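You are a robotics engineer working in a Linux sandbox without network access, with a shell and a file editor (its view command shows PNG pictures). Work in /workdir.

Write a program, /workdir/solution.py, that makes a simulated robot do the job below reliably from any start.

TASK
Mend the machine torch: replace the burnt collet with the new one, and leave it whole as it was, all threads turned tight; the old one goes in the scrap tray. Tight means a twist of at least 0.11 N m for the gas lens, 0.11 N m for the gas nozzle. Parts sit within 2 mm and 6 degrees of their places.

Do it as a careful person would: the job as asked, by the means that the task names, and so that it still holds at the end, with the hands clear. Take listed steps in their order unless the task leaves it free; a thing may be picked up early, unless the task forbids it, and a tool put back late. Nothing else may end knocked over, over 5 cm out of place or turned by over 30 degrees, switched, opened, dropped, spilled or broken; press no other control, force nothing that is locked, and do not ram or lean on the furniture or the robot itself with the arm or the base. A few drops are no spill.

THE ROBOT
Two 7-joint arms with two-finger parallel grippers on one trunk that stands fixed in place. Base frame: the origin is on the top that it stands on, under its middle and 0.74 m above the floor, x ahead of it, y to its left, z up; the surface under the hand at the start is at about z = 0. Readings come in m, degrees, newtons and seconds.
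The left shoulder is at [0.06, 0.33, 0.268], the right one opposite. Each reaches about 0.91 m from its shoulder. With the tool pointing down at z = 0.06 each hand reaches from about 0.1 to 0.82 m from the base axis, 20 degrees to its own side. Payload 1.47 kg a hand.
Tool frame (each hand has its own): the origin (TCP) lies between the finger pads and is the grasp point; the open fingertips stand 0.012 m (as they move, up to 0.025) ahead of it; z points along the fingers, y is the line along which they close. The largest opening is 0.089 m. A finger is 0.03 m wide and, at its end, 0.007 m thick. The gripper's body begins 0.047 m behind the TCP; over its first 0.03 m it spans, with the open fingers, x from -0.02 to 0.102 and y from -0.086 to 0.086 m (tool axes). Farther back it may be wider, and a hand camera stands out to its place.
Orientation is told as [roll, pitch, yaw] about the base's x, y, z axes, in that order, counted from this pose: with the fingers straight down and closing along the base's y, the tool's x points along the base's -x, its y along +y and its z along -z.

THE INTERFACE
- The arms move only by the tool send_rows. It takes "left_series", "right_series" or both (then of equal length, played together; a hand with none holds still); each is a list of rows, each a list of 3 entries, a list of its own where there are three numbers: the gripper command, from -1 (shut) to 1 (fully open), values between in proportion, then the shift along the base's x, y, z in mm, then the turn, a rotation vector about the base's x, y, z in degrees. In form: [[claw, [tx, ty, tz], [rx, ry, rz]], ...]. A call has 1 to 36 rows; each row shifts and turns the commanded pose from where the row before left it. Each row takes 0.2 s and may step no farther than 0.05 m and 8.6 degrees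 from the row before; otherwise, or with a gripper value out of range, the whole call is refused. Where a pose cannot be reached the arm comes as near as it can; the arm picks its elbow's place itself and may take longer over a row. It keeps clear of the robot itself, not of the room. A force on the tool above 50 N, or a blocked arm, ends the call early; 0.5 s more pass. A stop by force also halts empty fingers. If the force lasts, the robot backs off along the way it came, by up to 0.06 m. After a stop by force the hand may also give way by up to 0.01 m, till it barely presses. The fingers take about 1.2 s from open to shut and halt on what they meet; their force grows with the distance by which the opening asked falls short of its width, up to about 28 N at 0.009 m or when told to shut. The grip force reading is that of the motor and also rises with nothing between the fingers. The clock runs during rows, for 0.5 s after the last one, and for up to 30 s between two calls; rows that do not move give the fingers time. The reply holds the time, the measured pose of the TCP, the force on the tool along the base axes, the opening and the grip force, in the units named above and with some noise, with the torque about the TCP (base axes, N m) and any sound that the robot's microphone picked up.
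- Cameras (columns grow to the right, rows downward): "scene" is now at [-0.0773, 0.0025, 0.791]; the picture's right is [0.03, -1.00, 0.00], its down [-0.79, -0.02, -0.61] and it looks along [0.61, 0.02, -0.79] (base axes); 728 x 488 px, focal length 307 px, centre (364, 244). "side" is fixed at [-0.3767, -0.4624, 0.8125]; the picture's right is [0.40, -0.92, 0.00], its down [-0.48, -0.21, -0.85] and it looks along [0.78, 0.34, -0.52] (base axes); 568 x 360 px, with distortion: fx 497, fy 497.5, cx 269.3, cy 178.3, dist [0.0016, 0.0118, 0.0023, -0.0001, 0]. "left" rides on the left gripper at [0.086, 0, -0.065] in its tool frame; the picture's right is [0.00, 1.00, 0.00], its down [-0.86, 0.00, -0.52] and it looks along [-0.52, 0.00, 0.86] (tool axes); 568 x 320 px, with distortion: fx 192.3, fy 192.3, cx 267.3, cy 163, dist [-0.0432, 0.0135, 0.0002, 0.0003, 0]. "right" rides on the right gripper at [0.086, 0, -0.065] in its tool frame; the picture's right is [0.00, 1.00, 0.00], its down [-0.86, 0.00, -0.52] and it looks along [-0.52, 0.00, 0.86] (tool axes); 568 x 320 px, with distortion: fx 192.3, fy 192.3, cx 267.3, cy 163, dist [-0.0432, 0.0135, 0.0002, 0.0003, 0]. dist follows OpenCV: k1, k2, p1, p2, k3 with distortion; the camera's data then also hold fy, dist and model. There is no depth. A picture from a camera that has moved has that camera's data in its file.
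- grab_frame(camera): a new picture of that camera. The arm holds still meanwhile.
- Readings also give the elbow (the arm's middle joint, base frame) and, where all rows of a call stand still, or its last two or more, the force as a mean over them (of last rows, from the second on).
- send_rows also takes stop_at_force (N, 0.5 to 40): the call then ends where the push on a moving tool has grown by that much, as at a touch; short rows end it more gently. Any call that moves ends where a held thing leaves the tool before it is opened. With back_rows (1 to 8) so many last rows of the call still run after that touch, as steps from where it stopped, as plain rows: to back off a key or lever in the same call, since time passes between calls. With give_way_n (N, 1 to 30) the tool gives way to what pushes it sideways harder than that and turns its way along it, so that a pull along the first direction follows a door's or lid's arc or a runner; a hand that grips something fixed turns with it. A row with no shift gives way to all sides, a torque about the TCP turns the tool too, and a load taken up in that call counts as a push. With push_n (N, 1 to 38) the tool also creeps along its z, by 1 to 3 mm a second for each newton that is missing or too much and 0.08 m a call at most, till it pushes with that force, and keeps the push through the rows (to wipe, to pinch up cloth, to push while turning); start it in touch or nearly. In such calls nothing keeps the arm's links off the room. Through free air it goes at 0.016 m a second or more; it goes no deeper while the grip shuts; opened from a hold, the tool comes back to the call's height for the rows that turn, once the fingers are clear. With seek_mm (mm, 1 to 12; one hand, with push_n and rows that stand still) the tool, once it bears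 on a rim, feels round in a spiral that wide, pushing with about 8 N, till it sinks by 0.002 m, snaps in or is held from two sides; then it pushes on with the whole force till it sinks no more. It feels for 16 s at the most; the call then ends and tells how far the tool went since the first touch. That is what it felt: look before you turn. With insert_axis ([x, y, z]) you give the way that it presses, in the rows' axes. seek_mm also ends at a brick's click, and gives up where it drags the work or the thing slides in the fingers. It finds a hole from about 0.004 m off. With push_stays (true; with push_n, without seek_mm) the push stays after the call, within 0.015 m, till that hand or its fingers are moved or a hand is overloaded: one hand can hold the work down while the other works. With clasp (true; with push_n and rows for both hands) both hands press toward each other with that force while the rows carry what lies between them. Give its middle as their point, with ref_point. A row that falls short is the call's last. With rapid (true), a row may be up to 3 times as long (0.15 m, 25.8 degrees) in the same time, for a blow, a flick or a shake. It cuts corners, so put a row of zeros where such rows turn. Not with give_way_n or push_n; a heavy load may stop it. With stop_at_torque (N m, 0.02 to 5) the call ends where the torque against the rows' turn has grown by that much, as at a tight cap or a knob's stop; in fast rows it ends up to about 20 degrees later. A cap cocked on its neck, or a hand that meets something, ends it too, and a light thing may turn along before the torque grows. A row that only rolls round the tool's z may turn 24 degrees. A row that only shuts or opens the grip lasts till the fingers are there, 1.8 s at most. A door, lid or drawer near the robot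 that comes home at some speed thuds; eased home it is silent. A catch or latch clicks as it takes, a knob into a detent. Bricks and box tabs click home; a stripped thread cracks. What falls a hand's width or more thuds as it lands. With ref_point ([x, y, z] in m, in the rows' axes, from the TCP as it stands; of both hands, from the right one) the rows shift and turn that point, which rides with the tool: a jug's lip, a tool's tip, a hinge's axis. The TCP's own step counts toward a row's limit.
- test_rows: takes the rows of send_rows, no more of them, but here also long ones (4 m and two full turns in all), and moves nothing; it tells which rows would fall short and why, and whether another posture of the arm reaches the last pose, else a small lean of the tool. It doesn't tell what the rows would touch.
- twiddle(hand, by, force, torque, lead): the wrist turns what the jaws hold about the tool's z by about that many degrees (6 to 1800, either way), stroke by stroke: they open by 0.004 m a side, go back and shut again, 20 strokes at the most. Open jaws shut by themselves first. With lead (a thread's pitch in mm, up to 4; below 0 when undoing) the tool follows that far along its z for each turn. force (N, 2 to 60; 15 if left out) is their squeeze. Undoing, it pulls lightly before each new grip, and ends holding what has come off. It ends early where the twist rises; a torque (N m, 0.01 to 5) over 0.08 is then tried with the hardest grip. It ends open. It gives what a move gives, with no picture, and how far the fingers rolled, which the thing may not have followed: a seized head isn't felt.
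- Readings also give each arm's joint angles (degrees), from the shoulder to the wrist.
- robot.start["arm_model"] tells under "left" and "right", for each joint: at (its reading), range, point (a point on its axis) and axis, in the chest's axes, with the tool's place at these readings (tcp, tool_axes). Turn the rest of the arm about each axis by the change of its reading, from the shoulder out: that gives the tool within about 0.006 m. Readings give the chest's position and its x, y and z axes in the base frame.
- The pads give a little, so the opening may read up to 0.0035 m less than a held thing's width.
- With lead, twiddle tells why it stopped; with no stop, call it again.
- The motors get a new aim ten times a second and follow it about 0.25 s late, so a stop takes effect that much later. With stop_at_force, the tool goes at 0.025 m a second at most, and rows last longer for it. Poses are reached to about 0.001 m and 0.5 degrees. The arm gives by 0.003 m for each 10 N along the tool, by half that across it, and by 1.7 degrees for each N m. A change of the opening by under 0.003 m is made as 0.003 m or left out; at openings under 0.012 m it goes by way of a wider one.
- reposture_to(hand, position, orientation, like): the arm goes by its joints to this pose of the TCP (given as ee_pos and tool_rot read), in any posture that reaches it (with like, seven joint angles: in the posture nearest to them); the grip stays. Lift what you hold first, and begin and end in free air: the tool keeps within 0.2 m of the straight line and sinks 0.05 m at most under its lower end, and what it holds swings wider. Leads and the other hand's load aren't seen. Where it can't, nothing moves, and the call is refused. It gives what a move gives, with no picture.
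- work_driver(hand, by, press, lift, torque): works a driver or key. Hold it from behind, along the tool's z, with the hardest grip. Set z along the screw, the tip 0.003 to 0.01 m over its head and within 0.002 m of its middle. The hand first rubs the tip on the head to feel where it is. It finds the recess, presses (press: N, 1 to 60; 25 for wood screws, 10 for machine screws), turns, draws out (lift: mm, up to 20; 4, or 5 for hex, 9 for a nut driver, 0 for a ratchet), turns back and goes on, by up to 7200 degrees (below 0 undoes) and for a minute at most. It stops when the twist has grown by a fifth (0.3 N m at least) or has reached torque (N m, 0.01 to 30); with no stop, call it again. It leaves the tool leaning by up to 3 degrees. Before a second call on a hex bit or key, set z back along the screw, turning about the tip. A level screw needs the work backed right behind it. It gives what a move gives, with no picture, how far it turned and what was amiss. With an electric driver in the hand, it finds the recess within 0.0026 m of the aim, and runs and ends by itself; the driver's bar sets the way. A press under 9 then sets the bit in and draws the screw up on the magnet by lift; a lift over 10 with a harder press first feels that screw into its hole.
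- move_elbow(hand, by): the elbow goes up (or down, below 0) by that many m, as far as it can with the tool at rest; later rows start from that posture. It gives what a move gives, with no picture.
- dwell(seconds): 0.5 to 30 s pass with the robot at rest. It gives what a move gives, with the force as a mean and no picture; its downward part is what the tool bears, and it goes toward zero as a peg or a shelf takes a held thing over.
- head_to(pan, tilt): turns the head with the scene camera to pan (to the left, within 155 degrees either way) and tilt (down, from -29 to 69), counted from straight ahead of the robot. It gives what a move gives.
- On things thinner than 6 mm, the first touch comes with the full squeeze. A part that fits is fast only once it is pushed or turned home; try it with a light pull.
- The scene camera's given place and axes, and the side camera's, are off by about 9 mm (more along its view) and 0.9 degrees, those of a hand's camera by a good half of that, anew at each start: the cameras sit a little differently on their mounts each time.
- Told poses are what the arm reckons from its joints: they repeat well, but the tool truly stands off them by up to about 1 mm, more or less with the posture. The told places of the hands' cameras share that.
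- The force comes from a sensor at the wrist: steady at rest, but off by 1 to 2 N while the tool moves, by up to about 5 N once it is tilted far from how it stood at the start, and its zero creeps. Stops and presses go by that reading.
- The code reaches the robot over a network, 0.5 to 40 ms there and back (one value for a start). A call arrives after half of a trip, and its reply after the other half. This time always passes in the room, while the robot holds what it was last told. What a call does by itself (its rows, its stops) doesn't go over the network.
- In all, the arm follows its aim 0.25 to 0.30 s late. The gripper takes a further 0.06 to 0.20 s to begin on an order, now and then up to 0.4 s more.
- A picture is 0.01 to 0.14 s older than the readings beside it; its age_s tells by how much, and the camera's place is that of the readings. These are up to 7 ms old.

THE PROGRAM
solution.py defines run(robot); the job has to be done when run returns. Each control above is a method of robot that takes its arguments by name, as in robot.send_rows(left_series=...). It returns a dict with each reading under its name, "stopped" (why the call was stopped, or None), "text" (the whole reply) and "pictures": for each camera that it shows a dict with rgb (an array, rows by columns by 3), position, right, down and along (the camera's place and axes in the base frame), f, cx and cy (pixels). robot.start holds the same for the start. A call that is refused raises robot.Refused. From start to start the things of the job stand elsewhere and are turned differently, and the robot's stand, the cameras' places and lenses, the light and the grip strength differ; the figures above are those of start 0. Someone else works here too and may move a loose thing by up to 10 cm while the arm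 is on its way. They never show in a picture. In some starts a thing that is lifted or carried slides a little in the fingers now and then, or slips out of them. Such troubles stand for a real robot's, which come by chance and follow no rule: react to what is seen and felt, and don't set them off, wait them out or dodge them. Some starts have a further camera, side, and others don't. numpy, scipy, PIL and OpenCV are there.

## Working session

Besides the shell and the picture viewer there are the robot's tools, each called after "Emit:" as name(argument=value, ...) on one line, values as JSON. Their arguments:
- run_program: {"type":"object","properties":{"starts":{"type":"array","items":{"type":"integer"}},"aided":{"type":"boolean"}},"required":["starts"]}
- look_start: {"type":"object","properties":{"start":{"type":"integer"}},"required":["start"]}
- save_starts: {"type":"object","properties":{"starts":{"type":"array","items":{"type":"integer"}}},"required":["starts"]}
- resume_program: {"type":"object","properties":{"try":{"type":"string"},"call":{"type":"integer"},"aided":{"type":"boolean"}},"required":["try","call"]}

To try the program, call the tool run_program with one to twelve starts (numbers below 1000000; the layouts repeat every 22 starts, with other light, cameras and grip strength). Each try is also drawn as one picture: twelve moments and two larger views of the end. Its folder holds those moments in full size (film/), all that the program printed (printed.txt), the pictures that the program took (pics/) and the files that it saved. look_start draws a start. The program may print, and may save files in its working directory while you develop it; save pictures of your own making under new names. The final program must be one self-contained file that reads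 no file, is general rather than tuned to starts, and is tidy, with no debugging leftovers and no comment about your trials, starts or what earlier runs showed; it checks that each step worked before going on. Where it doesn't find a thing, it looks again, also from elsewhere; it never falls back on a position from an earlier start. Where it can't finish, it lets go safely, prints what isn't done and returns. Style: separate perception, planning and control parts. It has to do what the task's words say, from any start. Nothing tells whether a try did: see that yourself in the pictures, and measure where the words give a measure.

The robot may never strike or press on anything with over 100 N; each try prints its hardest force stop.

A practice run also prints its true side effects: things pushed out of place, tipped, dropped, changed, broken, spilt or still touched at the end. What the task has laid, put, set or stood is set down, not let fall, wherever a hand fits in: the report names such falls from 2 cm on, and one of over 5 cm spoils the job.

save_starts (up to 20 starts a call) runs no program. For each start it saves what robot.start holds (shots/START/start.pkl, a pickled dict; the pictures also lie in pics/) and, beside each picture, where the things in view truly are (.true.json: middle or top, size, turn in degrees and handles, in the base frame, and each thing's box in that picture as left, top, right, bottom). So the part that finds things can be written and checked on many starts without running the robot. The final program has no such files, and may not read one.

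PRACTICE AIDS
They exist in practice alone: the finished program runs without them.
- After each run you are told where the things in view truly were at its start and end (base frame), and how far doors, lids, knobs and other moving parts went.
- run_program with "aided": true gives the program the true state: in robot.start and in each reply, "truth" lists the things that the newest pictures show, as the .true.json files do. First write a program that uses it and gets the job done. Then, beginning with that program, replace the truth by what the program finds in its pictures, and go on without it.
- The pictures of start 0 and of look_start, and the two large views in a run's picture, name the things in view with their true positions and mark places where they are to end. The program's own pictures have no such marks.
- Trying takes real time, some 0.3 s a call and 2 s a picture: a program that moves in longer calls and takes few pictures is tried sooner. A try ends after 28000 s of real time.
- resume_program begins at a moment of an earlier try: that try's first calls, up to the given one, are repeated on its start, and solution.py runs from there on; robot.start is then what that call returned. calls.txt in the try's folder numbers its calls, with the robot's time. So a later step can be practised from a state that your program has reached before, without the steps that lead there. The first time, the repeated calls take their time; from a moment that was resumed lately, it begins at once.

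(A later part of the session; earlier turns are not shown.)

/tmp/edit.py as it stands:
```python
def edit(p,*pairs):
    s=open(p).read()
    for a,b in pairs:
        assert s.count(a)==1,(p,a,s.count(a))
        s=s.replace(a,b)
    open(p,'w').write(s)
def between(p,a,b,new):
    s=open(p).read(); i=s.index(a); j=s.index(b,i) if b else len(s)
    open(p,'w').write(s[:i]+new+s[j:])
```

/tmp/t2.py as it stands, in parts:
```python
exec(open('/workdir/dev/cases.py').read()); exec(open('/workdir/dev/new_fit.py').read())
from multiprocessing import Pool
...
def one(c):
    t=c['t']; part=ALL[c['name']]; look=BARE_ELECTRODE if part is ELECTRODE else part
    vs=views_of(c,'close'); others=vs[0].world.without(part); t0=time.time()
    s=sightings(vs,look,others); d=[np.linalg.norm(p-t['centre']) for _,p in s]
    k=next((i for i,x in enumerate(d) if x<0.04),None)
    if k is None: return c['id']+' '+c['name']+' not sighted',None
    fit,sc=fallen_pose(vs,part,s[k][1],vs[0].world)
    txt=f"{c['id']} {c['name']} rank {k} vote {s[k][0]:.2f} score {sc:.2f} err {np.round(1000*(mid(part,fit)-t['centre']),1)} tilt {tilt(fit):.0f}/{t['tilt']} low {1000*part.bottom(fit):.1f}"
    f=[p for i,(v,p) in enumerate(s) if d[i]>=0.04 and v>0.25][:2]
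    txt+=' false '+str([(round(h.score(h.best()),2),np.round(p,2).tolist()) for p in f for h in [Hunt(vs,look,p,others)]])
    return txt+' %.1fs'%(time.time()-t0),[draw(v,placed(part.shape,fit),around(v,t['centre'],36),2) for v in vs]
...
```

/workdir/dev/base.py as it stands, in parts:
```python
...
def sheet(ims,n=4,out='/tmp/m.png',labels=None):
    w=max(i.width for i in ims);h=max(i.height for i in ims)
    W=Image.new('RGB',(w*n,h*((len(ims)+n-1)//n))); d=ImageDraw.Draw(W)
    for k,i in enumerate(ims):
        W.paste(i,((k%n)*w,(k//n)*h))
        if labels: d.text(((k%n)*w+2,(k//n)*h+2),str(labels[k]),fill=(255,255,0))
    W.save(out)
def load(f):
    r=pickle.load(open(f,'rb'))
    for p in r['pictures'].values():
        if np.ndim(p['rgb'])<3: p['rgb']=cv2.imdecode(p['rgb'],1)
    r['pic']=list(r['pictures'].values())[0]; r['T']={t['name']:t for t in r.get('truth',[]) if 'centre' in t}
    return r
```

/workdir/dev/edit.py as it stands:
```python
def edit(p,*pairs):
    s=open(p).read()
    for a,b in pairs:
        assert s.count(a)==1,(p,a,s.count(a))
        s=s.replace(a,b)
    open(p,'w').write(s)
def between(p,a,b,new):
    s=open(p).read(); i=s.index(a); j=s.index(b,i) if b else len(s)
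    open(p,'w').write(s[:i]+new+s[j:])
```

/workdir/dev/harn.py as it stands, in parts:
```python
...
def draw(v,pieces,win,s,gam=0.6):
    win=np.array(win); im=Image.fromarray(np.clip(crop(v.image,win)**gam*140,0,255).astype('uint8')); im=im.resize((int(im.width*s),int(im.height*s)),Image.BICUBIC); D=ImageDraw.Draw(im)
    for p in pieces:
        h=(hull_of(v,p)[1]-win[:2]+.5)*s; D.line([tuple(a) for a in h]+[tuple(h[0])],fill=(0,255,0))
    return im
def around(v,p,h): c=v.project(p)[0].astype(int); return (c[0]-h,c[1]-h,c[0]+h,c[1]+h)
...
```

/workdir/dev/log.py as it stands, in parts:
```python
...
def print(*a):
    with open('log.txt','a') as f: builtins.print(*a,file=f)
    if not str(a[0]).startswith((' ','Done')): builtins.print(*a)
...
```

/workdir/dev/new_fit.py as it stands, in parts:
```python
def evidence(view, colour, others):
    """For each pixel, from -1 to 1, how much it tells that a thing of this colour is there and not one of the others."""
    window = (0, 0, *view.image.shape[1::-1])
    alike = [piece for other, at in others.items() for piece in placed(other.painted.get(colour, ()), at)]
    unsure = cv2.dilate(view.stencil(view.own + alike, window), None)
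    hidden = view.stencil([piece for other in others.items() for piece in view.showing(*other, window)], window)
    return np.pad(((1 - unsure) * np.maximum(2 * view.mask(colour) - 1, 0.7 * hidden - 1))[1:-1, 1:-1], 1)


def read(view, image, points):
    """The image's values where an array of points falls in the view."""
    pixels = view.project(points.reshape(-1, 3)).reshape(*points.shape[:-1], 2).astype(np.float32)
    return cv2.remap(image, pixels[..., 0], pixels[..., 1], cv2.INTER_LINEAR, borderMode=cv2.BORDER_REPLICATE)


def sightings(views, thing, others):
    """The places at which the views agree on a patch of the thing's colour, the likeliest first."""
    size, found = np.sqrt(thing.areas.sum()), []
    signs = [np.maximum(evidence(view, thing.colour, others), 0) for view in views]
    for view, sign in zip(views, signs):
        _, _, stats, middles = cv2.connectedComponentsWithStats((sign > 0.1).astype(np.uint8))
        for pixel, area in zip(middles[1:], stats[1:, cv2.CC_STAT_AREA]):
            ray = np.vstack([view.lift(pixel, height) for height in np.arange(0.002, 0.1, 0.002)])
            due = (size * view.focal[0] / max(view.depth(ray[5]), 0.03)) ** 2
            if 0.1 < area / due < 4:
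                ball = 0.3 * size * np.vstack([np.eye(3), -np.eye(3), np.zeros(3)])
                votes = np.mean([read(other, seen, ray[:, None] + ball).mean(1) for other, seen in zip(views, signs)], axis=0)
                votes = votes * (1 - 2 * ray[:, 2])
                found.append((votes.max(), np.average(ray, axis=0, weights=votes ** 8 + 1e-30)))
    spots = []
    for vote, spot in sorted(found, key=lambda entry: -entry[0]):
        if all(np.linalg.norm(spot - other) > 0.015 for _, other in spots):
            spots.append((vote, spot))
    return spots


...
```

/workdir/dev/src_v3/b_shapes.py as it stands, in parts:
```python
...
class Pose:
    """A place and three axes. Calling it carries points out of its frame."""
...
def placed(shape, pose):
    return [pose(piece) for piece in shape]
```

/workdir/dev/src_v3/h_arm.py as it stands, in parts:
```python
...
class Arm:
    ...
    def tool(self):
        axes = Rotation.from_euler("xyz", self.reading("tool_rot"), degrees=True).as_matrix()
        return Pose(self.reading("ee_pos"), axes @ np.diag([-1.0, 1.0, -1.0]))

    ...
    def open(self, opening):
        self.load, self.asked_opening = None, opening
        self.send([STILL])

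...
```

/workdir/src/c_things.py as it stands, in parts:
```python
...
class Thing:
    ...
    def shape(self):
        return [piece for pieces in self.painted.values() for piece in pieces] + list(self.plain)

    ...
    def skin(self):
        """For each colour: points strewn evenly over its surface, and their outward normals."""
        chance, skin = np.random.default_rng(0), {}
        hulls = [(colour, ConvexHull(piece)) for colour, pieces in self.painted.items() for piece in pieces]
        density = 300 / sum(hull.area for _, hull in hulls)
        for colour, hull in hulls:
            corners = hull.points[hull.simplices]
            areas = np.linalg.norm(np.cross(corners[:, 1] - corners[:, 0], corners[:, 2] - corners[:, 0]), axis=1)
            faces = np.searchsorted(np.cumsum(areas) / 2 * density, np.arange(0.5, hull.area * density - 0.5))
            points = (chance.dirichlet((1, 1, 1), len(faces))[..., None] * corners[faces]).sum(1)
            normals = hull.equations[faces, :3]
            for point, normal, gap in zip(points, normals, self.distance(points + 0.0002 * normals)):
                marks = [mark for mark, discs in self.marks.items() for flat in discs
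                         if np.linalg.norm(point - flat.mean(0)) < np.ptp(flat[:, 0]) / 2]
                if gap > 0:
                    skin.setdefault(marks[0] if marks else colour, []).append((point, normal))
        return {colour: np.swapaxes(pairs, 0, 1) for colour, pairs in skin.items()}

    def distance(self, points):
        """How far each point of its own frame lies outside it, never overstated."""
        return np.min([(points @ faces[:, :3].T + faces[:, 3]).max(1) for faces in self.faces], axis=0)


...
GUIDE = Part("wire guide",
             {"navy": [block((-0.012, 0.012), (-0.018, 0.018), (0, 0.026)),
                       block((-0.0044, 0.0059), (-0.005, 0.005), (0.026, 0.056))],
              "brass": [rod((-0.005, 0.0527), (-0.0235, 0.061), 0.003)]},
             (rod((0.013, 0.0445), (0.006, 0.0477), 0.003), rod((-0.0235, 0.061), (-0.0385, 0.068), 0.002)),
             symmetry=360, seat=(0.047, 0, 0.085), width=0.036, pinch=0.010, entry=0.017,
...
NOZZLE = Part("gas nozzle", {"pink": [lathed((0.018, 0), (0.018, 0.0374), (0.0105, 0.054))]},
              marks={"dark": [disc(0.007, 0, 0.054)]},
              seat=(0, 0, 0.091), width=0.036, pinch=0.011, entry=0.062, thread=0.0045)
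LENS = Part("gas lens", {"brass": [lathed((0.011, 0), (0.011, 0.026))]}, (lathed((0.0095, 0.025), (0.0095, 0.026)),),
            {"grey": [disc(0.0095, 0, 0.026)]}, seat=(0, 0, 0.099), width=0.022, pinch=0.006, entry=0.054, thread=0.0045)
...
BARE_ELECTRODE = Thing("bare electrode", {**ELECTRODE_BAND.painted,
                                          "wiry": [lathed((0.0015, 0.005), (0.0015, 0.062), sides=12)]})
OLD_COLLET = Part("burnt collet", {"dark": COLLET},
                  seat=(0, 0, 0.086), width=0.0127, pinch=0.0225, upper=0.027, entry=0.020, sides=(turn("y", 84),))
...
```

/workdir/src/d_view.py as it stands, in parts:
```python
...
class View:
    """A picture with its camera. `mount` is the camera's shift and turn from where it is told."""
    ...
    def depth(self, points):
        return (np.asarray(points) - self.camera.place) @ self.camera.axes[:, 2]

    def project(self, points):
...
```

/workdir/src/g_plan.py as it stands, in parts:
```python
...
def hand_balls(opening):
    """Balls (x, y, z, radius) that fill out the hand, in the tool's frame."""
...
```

View /tmp/m.png

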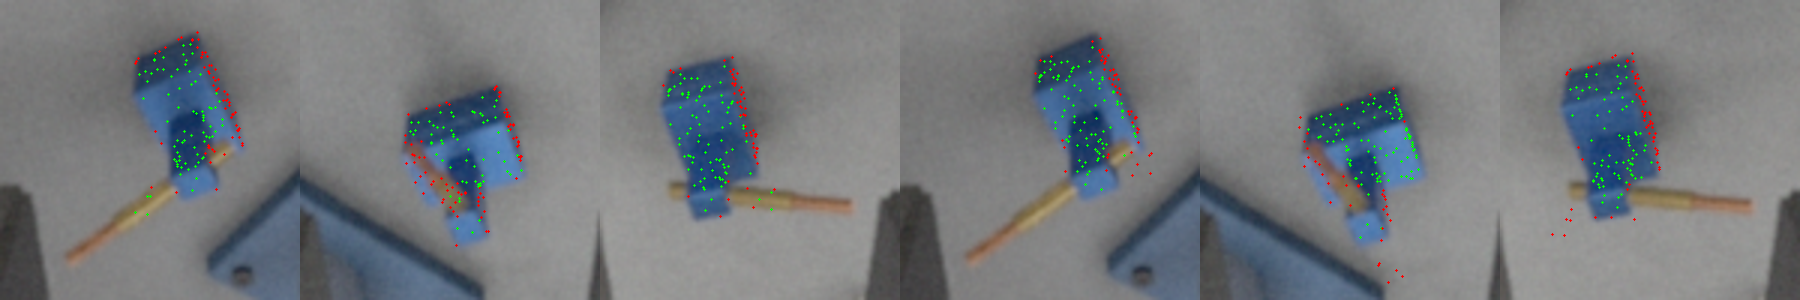

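```bash
cd /workdir; python3 - <<'E'
exec(open('dev/edit.py').read())
between('src/c_things.py','''        chance, skin =''','''    def distance(self''','''        hulls = {colour: [ConvexHull(piece) for piece in pieces] for colour, pieces in self.painted.items()}
        sizes = {colour: np.sqrt(sum(hull.area for hull in hulls[colour])) for colour in hulls}
        skin = {}
        for colour, size in sizes.items():
            corners = np.vstack([hull.points[hull.simplices] for hull in hulls[colour]])
            sides = corners[:, 1:] - corners[:, :1]
            ends = np.cumsum(np.linalg.norm(np.cross(sides[:, 0], sides[:, 1]), axis=1))
            count = int(400 * size / sum(sizes.values()))   # so a small colour counts for more than its area
            faces = np.searchsorted(ends, (np.arange(count) + 0.5) * ends[-1] / count)
            shares = np.outer(np.arange(count), (0.7549, 0.5698)) % 1
            shares = np.where(shares.sum(1, keepdims=True) > 1, 1 - shares, shares)
            points = corners[faces, 0] + (shares[..., None] * sides[faces]).sum(1)
            normals = np.vstack([hull.equations[:, :3] for hull in hulls[colour]])[faces]
            for point, normal, gap in zip(points, normals, self.distance(points + 0.0002 * normals)):
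                marks = [mark for mark, discs in self.marks.items() for flat in discs
                         if np.linalg.norm(point - flat.mean(0)) < np.ptp(flat[:, 0]) / 2]
                if gap > 0:
                    skin.setdefault(marks[0] if marks else colour, []).append((point, normal))
        return {colour: np.swapaxes(pairs, 0, 1) for colour, pairs in skin.items()}

''')
edit('dev/new_fit.py',('placed(other.painted.get(colour, ()), at)]','placed([*other.painted.get(colour, ()), *other.plain], at)]'),('np.arange(0.002, 0.1, 0.002)','np.arange(0.002, 0.15, 0.002)'))
s=open('/tmp/t2.py').read()
s=s.replace("v>0.25][:2]","v>0.45][:2]")
open('/tmp/t2.py','w').write(s)
E
python3 -c "
exec(open('dev/base.py').read())
for t in (GUIDE,NOZZLE,LENS,BARE_ELECTRODE,OLD_COLLET): print(t.name,{c:p.shape[1] for c,p in t.skin.items()})"
export OMP_NUM_THREADS=1 OPENBLAS_NUM_THREADS=1; timeout 570 python3 /tmp/t2.py "wire guide" "gas lens" electrode "burnt collet" | cut -c1-190
```

```text
wire guide {'navy': 303, 'brass': 80}
gas nozzle {'pink': 389, 'dark': 11}
gas lens {'brass': 352, 'grey': 48}
bare electrode {'violet': 93, 'wiry': 292}
burnt collet {'dark': 365}
520/51 burnt collet rank 0 vote 0.90 score 0.89 err [-0.  -0.1 -0.1] tilt 84/85 low -0.9 false [(0.42, [0.47, 0.06, 0.05]), (0.48, [0.24, -0.14, 0.03])] 34.7s
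521/49 burnt collet rank 4 vote 0.56 score 0.35 err [ 1.8 -1.   1.3] tilt 85/85 low 4.5 false [(0.4, [0.69, 0.03, 0.02]), (0.63, [0.77, -0.16, 0.05])] 25.4s
522/51 burnt collet rank 0 vote 0.72 score 0.36 err [ 1.5  0.1 -0.5] tilt 0/0 low 4.0 false [(0.48, [0.02, 0.05, 0.01]), (0.37, [0.44, 0.02, 0.02])] 20.1s
524/44 burnt collet rank 0 vote 0.61 score 0.46 err [-0.7  0.9 -0.8] tilt 83/85 low 2.2 false [(0.18, [0.38, 0.15, 0.01])] 15.6s
525/44 burnt collet rank 0 vote 0.98 score 0.90 err [-0.2 -1.  -0. ] tilt 85/85 low -0.9 false [(0.63, [-0.06, -0.03, 0.02]), (0.37, [0.28, 0.1, 0.04])] 27.5s
526/44 burnt collet rank 0 vote 0.86 score 0.75 err [ 0.1 -0.4 -0.5] tilt 0/0 low 0.0 false [(0.39, [0.51, 0.1, 0.01])] 29.6s
527/51 burnt collet rank 0 vote 0.66 score 0.34 err [ 0.7  0.  -0.5] tilt 0/0 low 4.0 false [(0.14, [0.55, 0.07, 0.05]), (0.16, [0.37, 0.15, 0.01])] 23.2s
528/44 burnt collet rank 0 vote 0.78 score 0.57 err [ 0.5 -0.5 -0.5] tilt 0/0 low 4.0 false [(0.37, [-0.09, 0.02, 0.02])] 18.8s
529/44 burnt collet rank 0 vote 0.75 score 0.49 err [ 0.3 -0.1 -0.5] tilt 0/0 low 4.0 false [] 15.0s
530/51 burnt collet rank 0 vote 0.72 score 0.50 err [ 0.9 -0.2 -0.5] tilt 0/0 low 4.0 false [(0.05, [0.26, -0.05, 0.01]), (0.02, [0.26, -0.16, 0.01])] 26.0s
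533/37 burnt collet rank 0 vote 0.90 score 0.82 err [-0.9  0.6 -0.2] tilt 86/85 low 10.9 false [(0.51, [0.32, 0.05, 0.01]), (0.05, [0.11, -0.28, 0.0])] 25.9s
520/37 electrode rank 0 vote 0.63 score 0.63 err [-2.2 -0.1 -0.9] tilt 91/90 low -1.4 false [] 10.5s
521/30 electrode rank 0 vote 0.98 score 0.84 err [-0.7 -2.4 -0.8] tilt 91/90 low -1.0 false [] 15.8s
522/44 electrode rank 0 vote 0.88 score 0.76 err [ 2.4 -0.1 -0.5] tilt 92/90 low -1.4 false [] 9.6s
524/37 electrode rank 0 vote 0.93 score 0.96 err [-2.2  1.3 -0.8] tilt 92/90 low 28.4 false [] 10.1s
525/37 electrode rank 0 vote 0.97 score 0.57 err [ 0.6  0.6 -1. ] tilt 103/104 low -1.0 false [] 14.8s
526/37 electrode rank 0 vote 0.81 score 0.90 err [-1.   0.  -1.1] tilt 92/90 low 28.2 false [] 12.9s
527/44 electrode not sighted
528/37 electrode rank 0 vote 0.94 score 0.68 err [ 1.   1.7 -1.3] tilt 91/90 low -1.5 false [] 8.7s
529/30 electrode rank 0 vote 0.87 score 0.68 err [ 1.5  0.2 -1.3] tilt 91/90 low -1.5 false [] 10.0s
530/37 electrode rank 0 vote 0.93 score 0.98 err [ 0.4  1.2 -1.1] tilt 93/90 low 27.8 false [] 16.2s
533/30 electrode rank 0 vote 1.00 score 0.73 err [ 0.3  0.5 -1.1] tilt 91/90 low -1.5 false [] 12.7s
520/30 gas lens rank 0 vote 0.30 score 0.05 err [ 2.8 -1.  19.4] tilt 23/0 low 28.1 false [] 14.8s
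521/23 gas lens rank 0 vote 0.85 score 0.50 err [-0.5 -0.3  0. ] tilt 0/0 low 0.0 false [] 9.6s
522/30 gas lens rank 0 vote 0.98 score 0.68 err [ 1.  -0.4  0.1] tilt 89/90 low -0.2 false [] 16.5s
524/23 gas lens rank 0 vote 0.97 score 0.79 err [0.3 1.3 0.2] tilt 90/90 low 0.1 false [] 9.5s
525/23 gas lens rank 0 vote 0.98 score 0.80 err [ 0.4 -0.3  0.1] tilt 89/90 low -0.2 false [] 14.2s
526/23 gas lens rank 0 vote 0.82 score 0.40 err [0.3 0.4 0. ] tilt 0/0 low 0.0 false [] 17.4s
527/30 gas lens rank 0 vote 0.99 score 0.84 err [-0.1 -0.6  0.4] tilt 89/90 low 0.2 false [] 10.4s
528/30 gas lens rank 0 vote 0.98 score 0.81 err [ 0.7 -0.4  0.1] tilt 90/90 low 0.1 false [] 14.9s
529/23 gas lens rank 0 vote 0.98 score 0.78 err [ 0.7 -0.6  0.1] tilt 92/90 low -0.3 false [] 15.3s
530/30 gas lens rank 0 vote 0.98 score 0.79 err [ 0.7 -0.8  0.6] tilt 91/90 low 0.4 false [] 17.2s
533/23 gas lens rank 0 vote 0.97 score 0.75 err [0.  1.3 0.7] tilt 88/90 low 0.2 false [] 9.7s
520/9 wire guide rank 0 vote 0.98 score 0.54 err [-0.6 -0.3 -0.1] tilt 0/0 low 0.0 false [] 17.2s
521/9 wire guide rank 0 vote 0.98 score 0.62 err [-0.9 -0.7 -0.3] tilt 100/101 low -0.9 false [] 18.0s
522/16 wire guide rank 0 vote 0.95 score 0.49 err [ 0.8 -0.4  0.7] tilt 68/67 low -0.4 false [] 8.7s
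523/9 wire guide rank 0 vote 0.99 score 0.45 err [ 0.8  0.1 -0. ] tilt 88/89 low -0.4 false [] 8.5s
524/9 wire guide rank 0 vote 0.98 score 0.55 err [-0.2  0.1  0.7] tilt 68/67 low -0.5 false [] 13.0s
525/9 wire guide rank 0 vote 0.77 score 0.22 err [ 0.4 -1.1 -0.1] tilt 0/0 low -0.0 false [] 12.4s
526/9 wire guide rank 0 vote 0.84 score 0.49 err [-0.8 -0.3  0.4] tilt 89/90 low -0.4 false [] 8.7s
527/16 wire guide rank 0 vote 0.95 score 0.46 err [ 0.7  0.8 -0.1] tilt 0/0 low 0.0 false [] 15.4s
528/9 wire guide rank 0 vote 0.92 score 0.39 err [-0.2 -0.4  0. ] tilt 90/90 low 2.2 false [] 10.8s
529/9 wire guide rank 0 vote 0.99 score 0.43 err [-0.1  0.9 -0.1] tilt 88/89 low -0.8 false [] 12.2s
530/9 wire guide rank 0 vote 0.98 score 0.55 err [-0.1 -0.4 -0.1] tilt 0/0 low -0.0 false [] 9.9s
533/9 wire guide rank 0 vote 0.93 score 0.30 err [-0.7 -0.4 -0.1] tilt 0/0 low 0.0 false [] 16.0s
```

```bash
cd /workdir; grep -n -A46 "DROP gas nozzle" runs/024_start506/log.txt | cut -c1-250 | tail -38; grep -n "open/send" runs/024_start506/log.txt | cut -c1-200 | head -5
```

```text
129-   v019 right search
130-   * find_anywhere True gas nozzle at [0.5641 0.1003 0.018 ] yaw -79.1 lean 90.0 ERR [ 0.2 -0.3  0. ] tyaw -169.0 ttilt 90 cpu 1.1
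131-      r approach/open/send2 1 t 229.5 p [0.5334, 0.0711, 0.2799] e [-0.2 -0.3 -0.1] r [0.2, -0.1, 118.7] F [-0.1, -0.3, 0.0] Tz 0.01 w 0.056 j [19, 34, 33, 65, -18, 85, 111] 
132-      r go/follow/send2 30 t 236.1 p [0.5691, 0.0737, 0.1017] e [-0.  -0.6 -0.4] r [-0.1, 35.3, -79.7] F [-0.3, -0.8, 0.5] Tz -0.05 w 0.056 j [-21, 68, 70, 93, -39, 44, -51] 
133-   v020 right approach
134-   * refine True gas nozzle at [0.565  0.0991 0.018 ] yaw -78.8 lean 90.0 ERR [ 1.3 -1.3  0. ] tyaw -169.0 ttilt 90 cpu 0.1
135-      r go/follow/send2 3 t 237.4 p [0.5698, 0.073, 0.0639] e [-0.4 -0.2 -0.2] r [-0.1, 35.3, -79.2] F [-0.5, -0.7, 0.5] Tz -0.05 w 0.056 j [-20, 70, 67, 93, -40, 42, -53] 
136-      r feel/follow/send2 7 t 239.3 p [0.5695, 0.0731, 0.0342] e [-0.7 -0.1 -0.3] r [-0.1, 35.3, -79.2] F [-0.6, -0.6, 0.5] Tz -0.07 w 0.056 j [-19, 73, 65, 92, -41, 39, -54] 
137-      r pick/shut_on/send2 1 t 240.7 p [0.5696, 0.0731, 0.0343] e [-0.6 -0.1 -0.2] r [-0.1, 35.2, -79.1] F [-0.4, -0.7, 0.6] Tz -0.07 w 0.0356 j [-19, 73, 65, 93, -41, 39, -54] 
138-      r feel/follow/send2 4 t 242.0 p [0.5699, 0.0726, 0.0493] e [-0.3 -0.6 -0.2] r [-0.1, 35.3, -79.2] F [-0.5, -0.8, -0.1] Tz -0.07 w 0.0356 j [-19, 71, 66, 93, -40, 40, -54] 
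139-      r go/follow/send2 2 t 243.0 p [0.5699, 0.0724, 0.0673] e [-0.3 -0.8 -0.2] r [-0.1, 35.3, -79.2] F [-0.3, -0.8, -0.6] Tz -0.04 w 0.0356 j [-20, 70, 67, 93, -39, 41, -53] 
140-      r go/follow/send2 24 t 248.3 p [0.5804, 0.0434, 0.0979] e [-0.   0.1 -0.3] r [-0.1, 35.0, 130.6] F [-0.2, 0.2, -1.1] Tz 0.01 w 0.0356 j [56, 45, -14, 79, -27, 62, 109] 
141-   v021 right carry
142-   * check_grip None gas nozzle at [0.5968 0.0233 0.0817] yaw 40.6 lean 90.0 ERR [ 0.2 -1.2  1.7] tyaw 38.0 ttilt 90 cpu 0.0
143-      r feel/follow/send2 13 t 251.6 p [0.5811, 0.0432, 0.0416] e [-0.2 -0.1 -0.6] r [-0.1, 35.0, 130.6] F [-0.2, 0.0, -0.7] Tz 0.03 w 0.0356 j [56, 50, -14, 79, -27, 57, 112] 
144-      r feel/follow/send2 11 t 253.3 p [0.5812, 0.0439, 0.0358] e [-0.1  0.6 -0. ] r [-0.1, 35.0, 130.6] F [-0.1, 0.0, 0.2] Tz 0.03 w 0.0356 j [56, 51, -14, 79, -27, 57, 112] stopped in row 6 (right hand): the force on the tool changed by as much
145-      r put/open/send2 1 t 254.4 p [0.5814, 0.043, 0.0359] e [ 0.1 -0.3  0.1] r [-0.1, 35.0, 130.6] F [-0.2, -0.5, -0.4] Tz 0.06 w 0.056 j [56, 51, -15, 79, -27, 57, 112] 
146-      r go/follow/send2 3 t 255.5 p [0.5815, 0.0432, 0.068] e [ 0.2 -0.1 -0.1] r [-0.1, 35.0, 130.6] F [-0.4, 0.2, -0.1] Tz 0.04 w 0.056 j [56, 48, -15, 79, -27, 60, 111] 
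147-   v022 right put
148-      r approach/open/send2 1 t 256.4 p [0.5815, 0.0431, 0.0677] e [ 0.2 -0.2 -0.4] r [-0.1, 35.0, 130.6] F [-0.4, 0.3, -0.1] Tz 0.03 w 0.056 j [56, 48, -15, 79, -27, 60, 111] 
149-      r go/follow/send2 37 t 264.8 p [0.5801, 0.0433, 0.1024] e [-0.4  0.   0.3] r [0.1, -34.9, -49.1] F [-0.2, 0.1, -0.2] Tz 0.02 w 0.056 j [35, 45, 17, 77, -49, 72, -60] 
150-   v023 right approach
151-   * refine True gas nozzle at [0.6015 0.0264 0.018 ] yaw -44.7 lean 90.0 ERR [-0.2 -1.2 -0. ] tyaw 41.0 ttilt 90 cpu 0.1
152-      r go/follow/send2 3 t 266.1 p [0.584, 0.0463, 0.0638] e [-0.1  0.  -0.3] r [0.1, -34.9, -49.1] F [-0.1, 0.1, -0.1] Tz 0.02 w 0.056 j [35, 49, 15, 76, -51, 69, -58] 
153-      r feel/follow/send2 7 t 267.6 p [0.5845, 0.046, 0.0518] e [ 0.4 -0.3 -0. ] r [0.3, -34.4, -49.0] F [-0.2, -0.1, -0.1] Tz 0.03 w 0.056 j [35, 50, 15, 76, -51, 68, -58] stopped in row 5 (right hand): the force on the tool changed by as much a
154-Trying again, since a finger has met something by the gas nozzle.
155-      r go/follow/send2 3 t 268.7 p [0.5843, 0.0457, 0.1027] e [ 0.2 -0.6  0.9] r [0.2, -34.8, -49.4] F [0.0, 0.0, -0.2] Tz 0.01 w 0.056 j [35, 46, 16, 76, -49, 72, -61] 
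156-      r go/follow/send2 22 t 273.7 p [0.6006, 0.0259, 0.2805] e [-0.9 -0.5  0.5] r [0.1, 0.1, -146.9] F [-0.4, -0.4, 0.4] Tz 0.0 w 0.056 j [35, 39, -4, 52, 3, 87, -1] 
157-   MOVED leaflet [0.598, 0.224, 0.133] [0.599, 0.227, 0.133] 1.0 0
158-   v024 right search
159-      r go/follow/send2 17 t 277.6 p [0.5281, 0.119, 0.2802] e [-0.2 -0.7  0.2] r [0.0, 0.0, 123.1] F [0.0, -0.3, 0.2] Tz 0.0 w 0.056 j [52, 40, -16, 51, 10, 89, 96] 
160-   v025 right search
161-   * find_anywhere True gas nozzle at [0.6019 0.0271 0.018 ] yaw 130.8 lean 90.0 ERR [ 0.3 -0.5  0. ] tyaw 41.0 ttilt 90 cpu 0.9
162-      r approach/open/send2 1 t 279.6 p [0.5281, 0.119, 0.2803] e [-0.2 -0.7  0.3] r [0.0, 0.0, 123.1] F [-0.2, -0.2, 0.1] Tz 0.0 w 0.056 j [52, 40, -16, 51, 10, 89, 96] 
163-      r go/follow/send2 29 t 285.9 p [0.5861, 0.0444, 0.107] e [-0.8 -0.1  0.5] r [0.3, 0.2, -49.4] F [-0.4, -0.3, 0.2] Tz 0.0 w 0.056 j [25, 41, 13, 78, -9, 60, -89] 
164-   v026 right approach
165-   * refine True gas nozzle at [0.6017 0.0267 0.018 ] yaw 130.8 lean 90.0 ERR [ 0.  -0.9  0. ] tyaw 41.0 ttilt 90 cpu 0.1
166-      r go/follow/send2 3 t 287.2 p [0.5869, 0.0432, 0.0689] e [ 0.2 -0.9  0.4] r [0.2, 0.2, -49.4] F [0.1, -0.3, 0.4] Tz 0.0 w 0.056 j [25, 44, 13, 79, -10, 56, -89] 
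25:      r approach/open/send2 1 t 62.8 p [0.5853, -0.0697, 0.23] e [-0.2 -0.5 -0. ] r [0.0, 0.2, -48.8] F [0.5, 0.0, 0.3] Tz -0.01 w 0.056 j [-5, 28, 41, 86, -18, 72, -93] 
40:      r free_hand/open/send2 1 t 83.2 p [0.5994, -0.1965, 0.1168] e [-0.3  0.1  0.5] r [-0.2, 0.2, -164.9] F [0.1, -0.1, 0.1] Tz 0.01 w 0.016 j [-1, 24, 17, 105, -8, 51, 4] 
47:      r approach/open/send2 1 t 94.7 p [0.5703, -0.0803, 0.2802] e [-0.3 -0.3  0.2] r [0.1, 0.0, 104.1] F [0.1, -0.1, 0.2] Tz 0.0 w 0.056 j [16, 18, 11, 85, -3, 77, 104] 
61:      r put/open/send2 1 t 117.5 p [0.602, -0.1985, 0.028] e [-0.2 -0.3 -0. ] r [0.0, 0.0, 132.7] F [-0.2, -0.3, 0.4] Tz 0.01 w 0.0564 j [8, 32, 5, 107, -4, 40, 64] 
64:      r approach/open/send2 1 t 119.6 p [0.6019, -0.1988, 0.0902] e [-0.3 -0.6  0.1] r [0.0, 0.0, 132.7] F [0.2, -0.3, 0.3] Tz 0.0 w 0.0564 j [8, 26, 5, 106, -3, 48, 63] 
```

```bash
cd /workdir; cat > /tmp/s1.py <<'E'
exec(open('/workdir/dev/harn.py').read())
ims=[]
for s in (0,1,2,3,4,5,6,7,8):
    st=pickle.load(open(f'shots/{s}/start.pkl','rb'))
    for cam in('scene',):
      if cam in st['pictures'] and len(ims)<6:
        v=View(st['pictures'][cam])
        side='right' if s%2 else 'left'
        axes=Rotation.from_euler("xyz", st[side+"_tool_rot"], degrees=True).as_matrix(); tool=Pose(st[side+'_ee_pos'],axes@np.diag([-1.,1,-1]))
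        w=around(v,tool((0.02,0,-0.12)),110); im=draw(v,[],w,2.6); D=ImageDraw.Draw(im)
        for b in hand_balls(0.0887):
            c=tool(b[:3]); p=(v.project(c)[0]-w[:2])*2.6; r=b[3]*v.focal[0]/v.depth(c)*2.6; D.ellipse([p[0]-r,p[1]-r,p[0]+r,p[1]+r],outline=(0,255,0))
        ims.append(im)
sheet(ims,3)
E
python3 /tmp/s1.py; grep -c MISSES runs/02[34]*/log.txt | tr '\n' ' '; grep -h MISSES runs/022*/printed.txt runs/023*/log.txt | cut -c1-150 | head -20; grep -n "j \[" runs/024_start505/log.txt | awk -F'j \\[' '{split($2,a,","); if (a[5]>90||a[5]<-90||a[6]<10) print $0}' | cut -c1-220 | head -8
```

```text
runs/023_start399/log.txt:1 runs/023_start401/log.txt:0 runs/023_start413/log.txt:0 runs/023_start415/log.txt:0 runs/024_start500/log.txt:0 runs/024_start501/log.txt:0 runs/024_start502/log.txt:1 runs/024_start503/log.txt:0 runs/024_start504/log.txt:0 runs/024_start505/log.txt:0 runs/024_start506/log.txt:0 runs/024_start507/log.txt:0 runs/024_start508/log.txt:0 runs/024_start509/log.txt:0    * MISSES gas lens at [ 0.4767 -0.2724 -0.    ] yaw -59.9 lean 0.0 ERR [-0.3 -0.4 -0. ] tyaw -40.0 ttilt 0
   * MISSES gas nozzle at [ 0.3651 -0.0216  0.    ] yaw -60.4 lean 0.0 ERR [-52.9  49.4  -0. ] tyaw -42.0 ttilt 0
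   * MISSES wire guide at [ 0.6971 -0.0251  0.085 ] yaw -0.2 lean 0.0 ERR [-52.4  10.9  84.9] tyaw 41.0 ttilt 0
290:      r go/follow/send2 30 t 434.4 p [0.4837, -0.1492, 0.1075] e [-0.3  0.3 -0.8] r [-0.4, 54.7, -165.6] F [1.2, -0.2, -0.8] Tz 0.07 w 0.0216 j [-12, 0, 36, 147, -160, 23, 167] 
293:      r feel/follow/send2 16 t 438.3 p [0.484, -0.1495, 0.0341] e [ 0.   0.  -0.2] r [-0.4, 54.7, -165.6] F [1.2, -0.6, -0.8] Tz 0.11 w 0.0216 j [-11, 17, 34, 148, -162, 39, 162] 
294:      r feel/follow/send2 11 t 440.1 p [0.4843, -0.1493, 0.0275] e [ 0.3  0.2 -0. ] r [-0.4, 54.7, -165.6] F [1.2, -0.4, 0.1] Tz 0.1 w 0.0216 j [-11, 18, 34, 148, -162, 41, 162] stopped in row 6 (right hand): the for
295:      r put/open/send2 1 t 441.2 p [0.4843, -0.1493, 0.0275] e [ 0.3  0.2 -0. ] r [-0.4, 54.7, -165.6] F [1.5, -0.5, -0.2] Tz 0.11 w 0.042 j [-11, 18, 34, 148, -162, 41, 162] 
296:      r go/follow/send2 2 t 442.2 p [0.4833, -0.1497, 0.0518] e [-0.7 -0.2 -0.3] r [-0.4, 54.7, -165.5] F [1.4, -0.5, -0.3] Tz 0.11 w 0.042 j [-12, 12, 35, 148, -161, 36, 163] 
298:      r approach/open/send2 1 t 443.0 p [0.4834, -0.1498, 0.0517] e [-0.6 -0.3 -0.4] r [-0.4, 54.7, -165.6] F [1.3, -0.5, -0.3] Tz 0.1 w 0.042 j [-12, 13, 35, 148, -161, 36, 163] 
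299:      r go/follow/send2 14 t 446.7 p [0.5003, -0.1451, 0.1065] e [-0.4 -0.1 -0. ] r [0.1, 0.0, -150.5] F [0.5, -0.4, 0.1] Tz 0.0 w 0.042 j [52, 46, -49, 86, -142, -64, 145] 
302:      r go/follow/send2 3 t 448.2 p [0.5018, -0.1448, 0.0585] e [-0.2  0.1 -0. ] r [0.1, 0.0, -150.5] F [0.3, -0.6, 0.3] Tz 0.0 w 0.042 j [50, 50, -47, 88, -138, -59, 142] 
```

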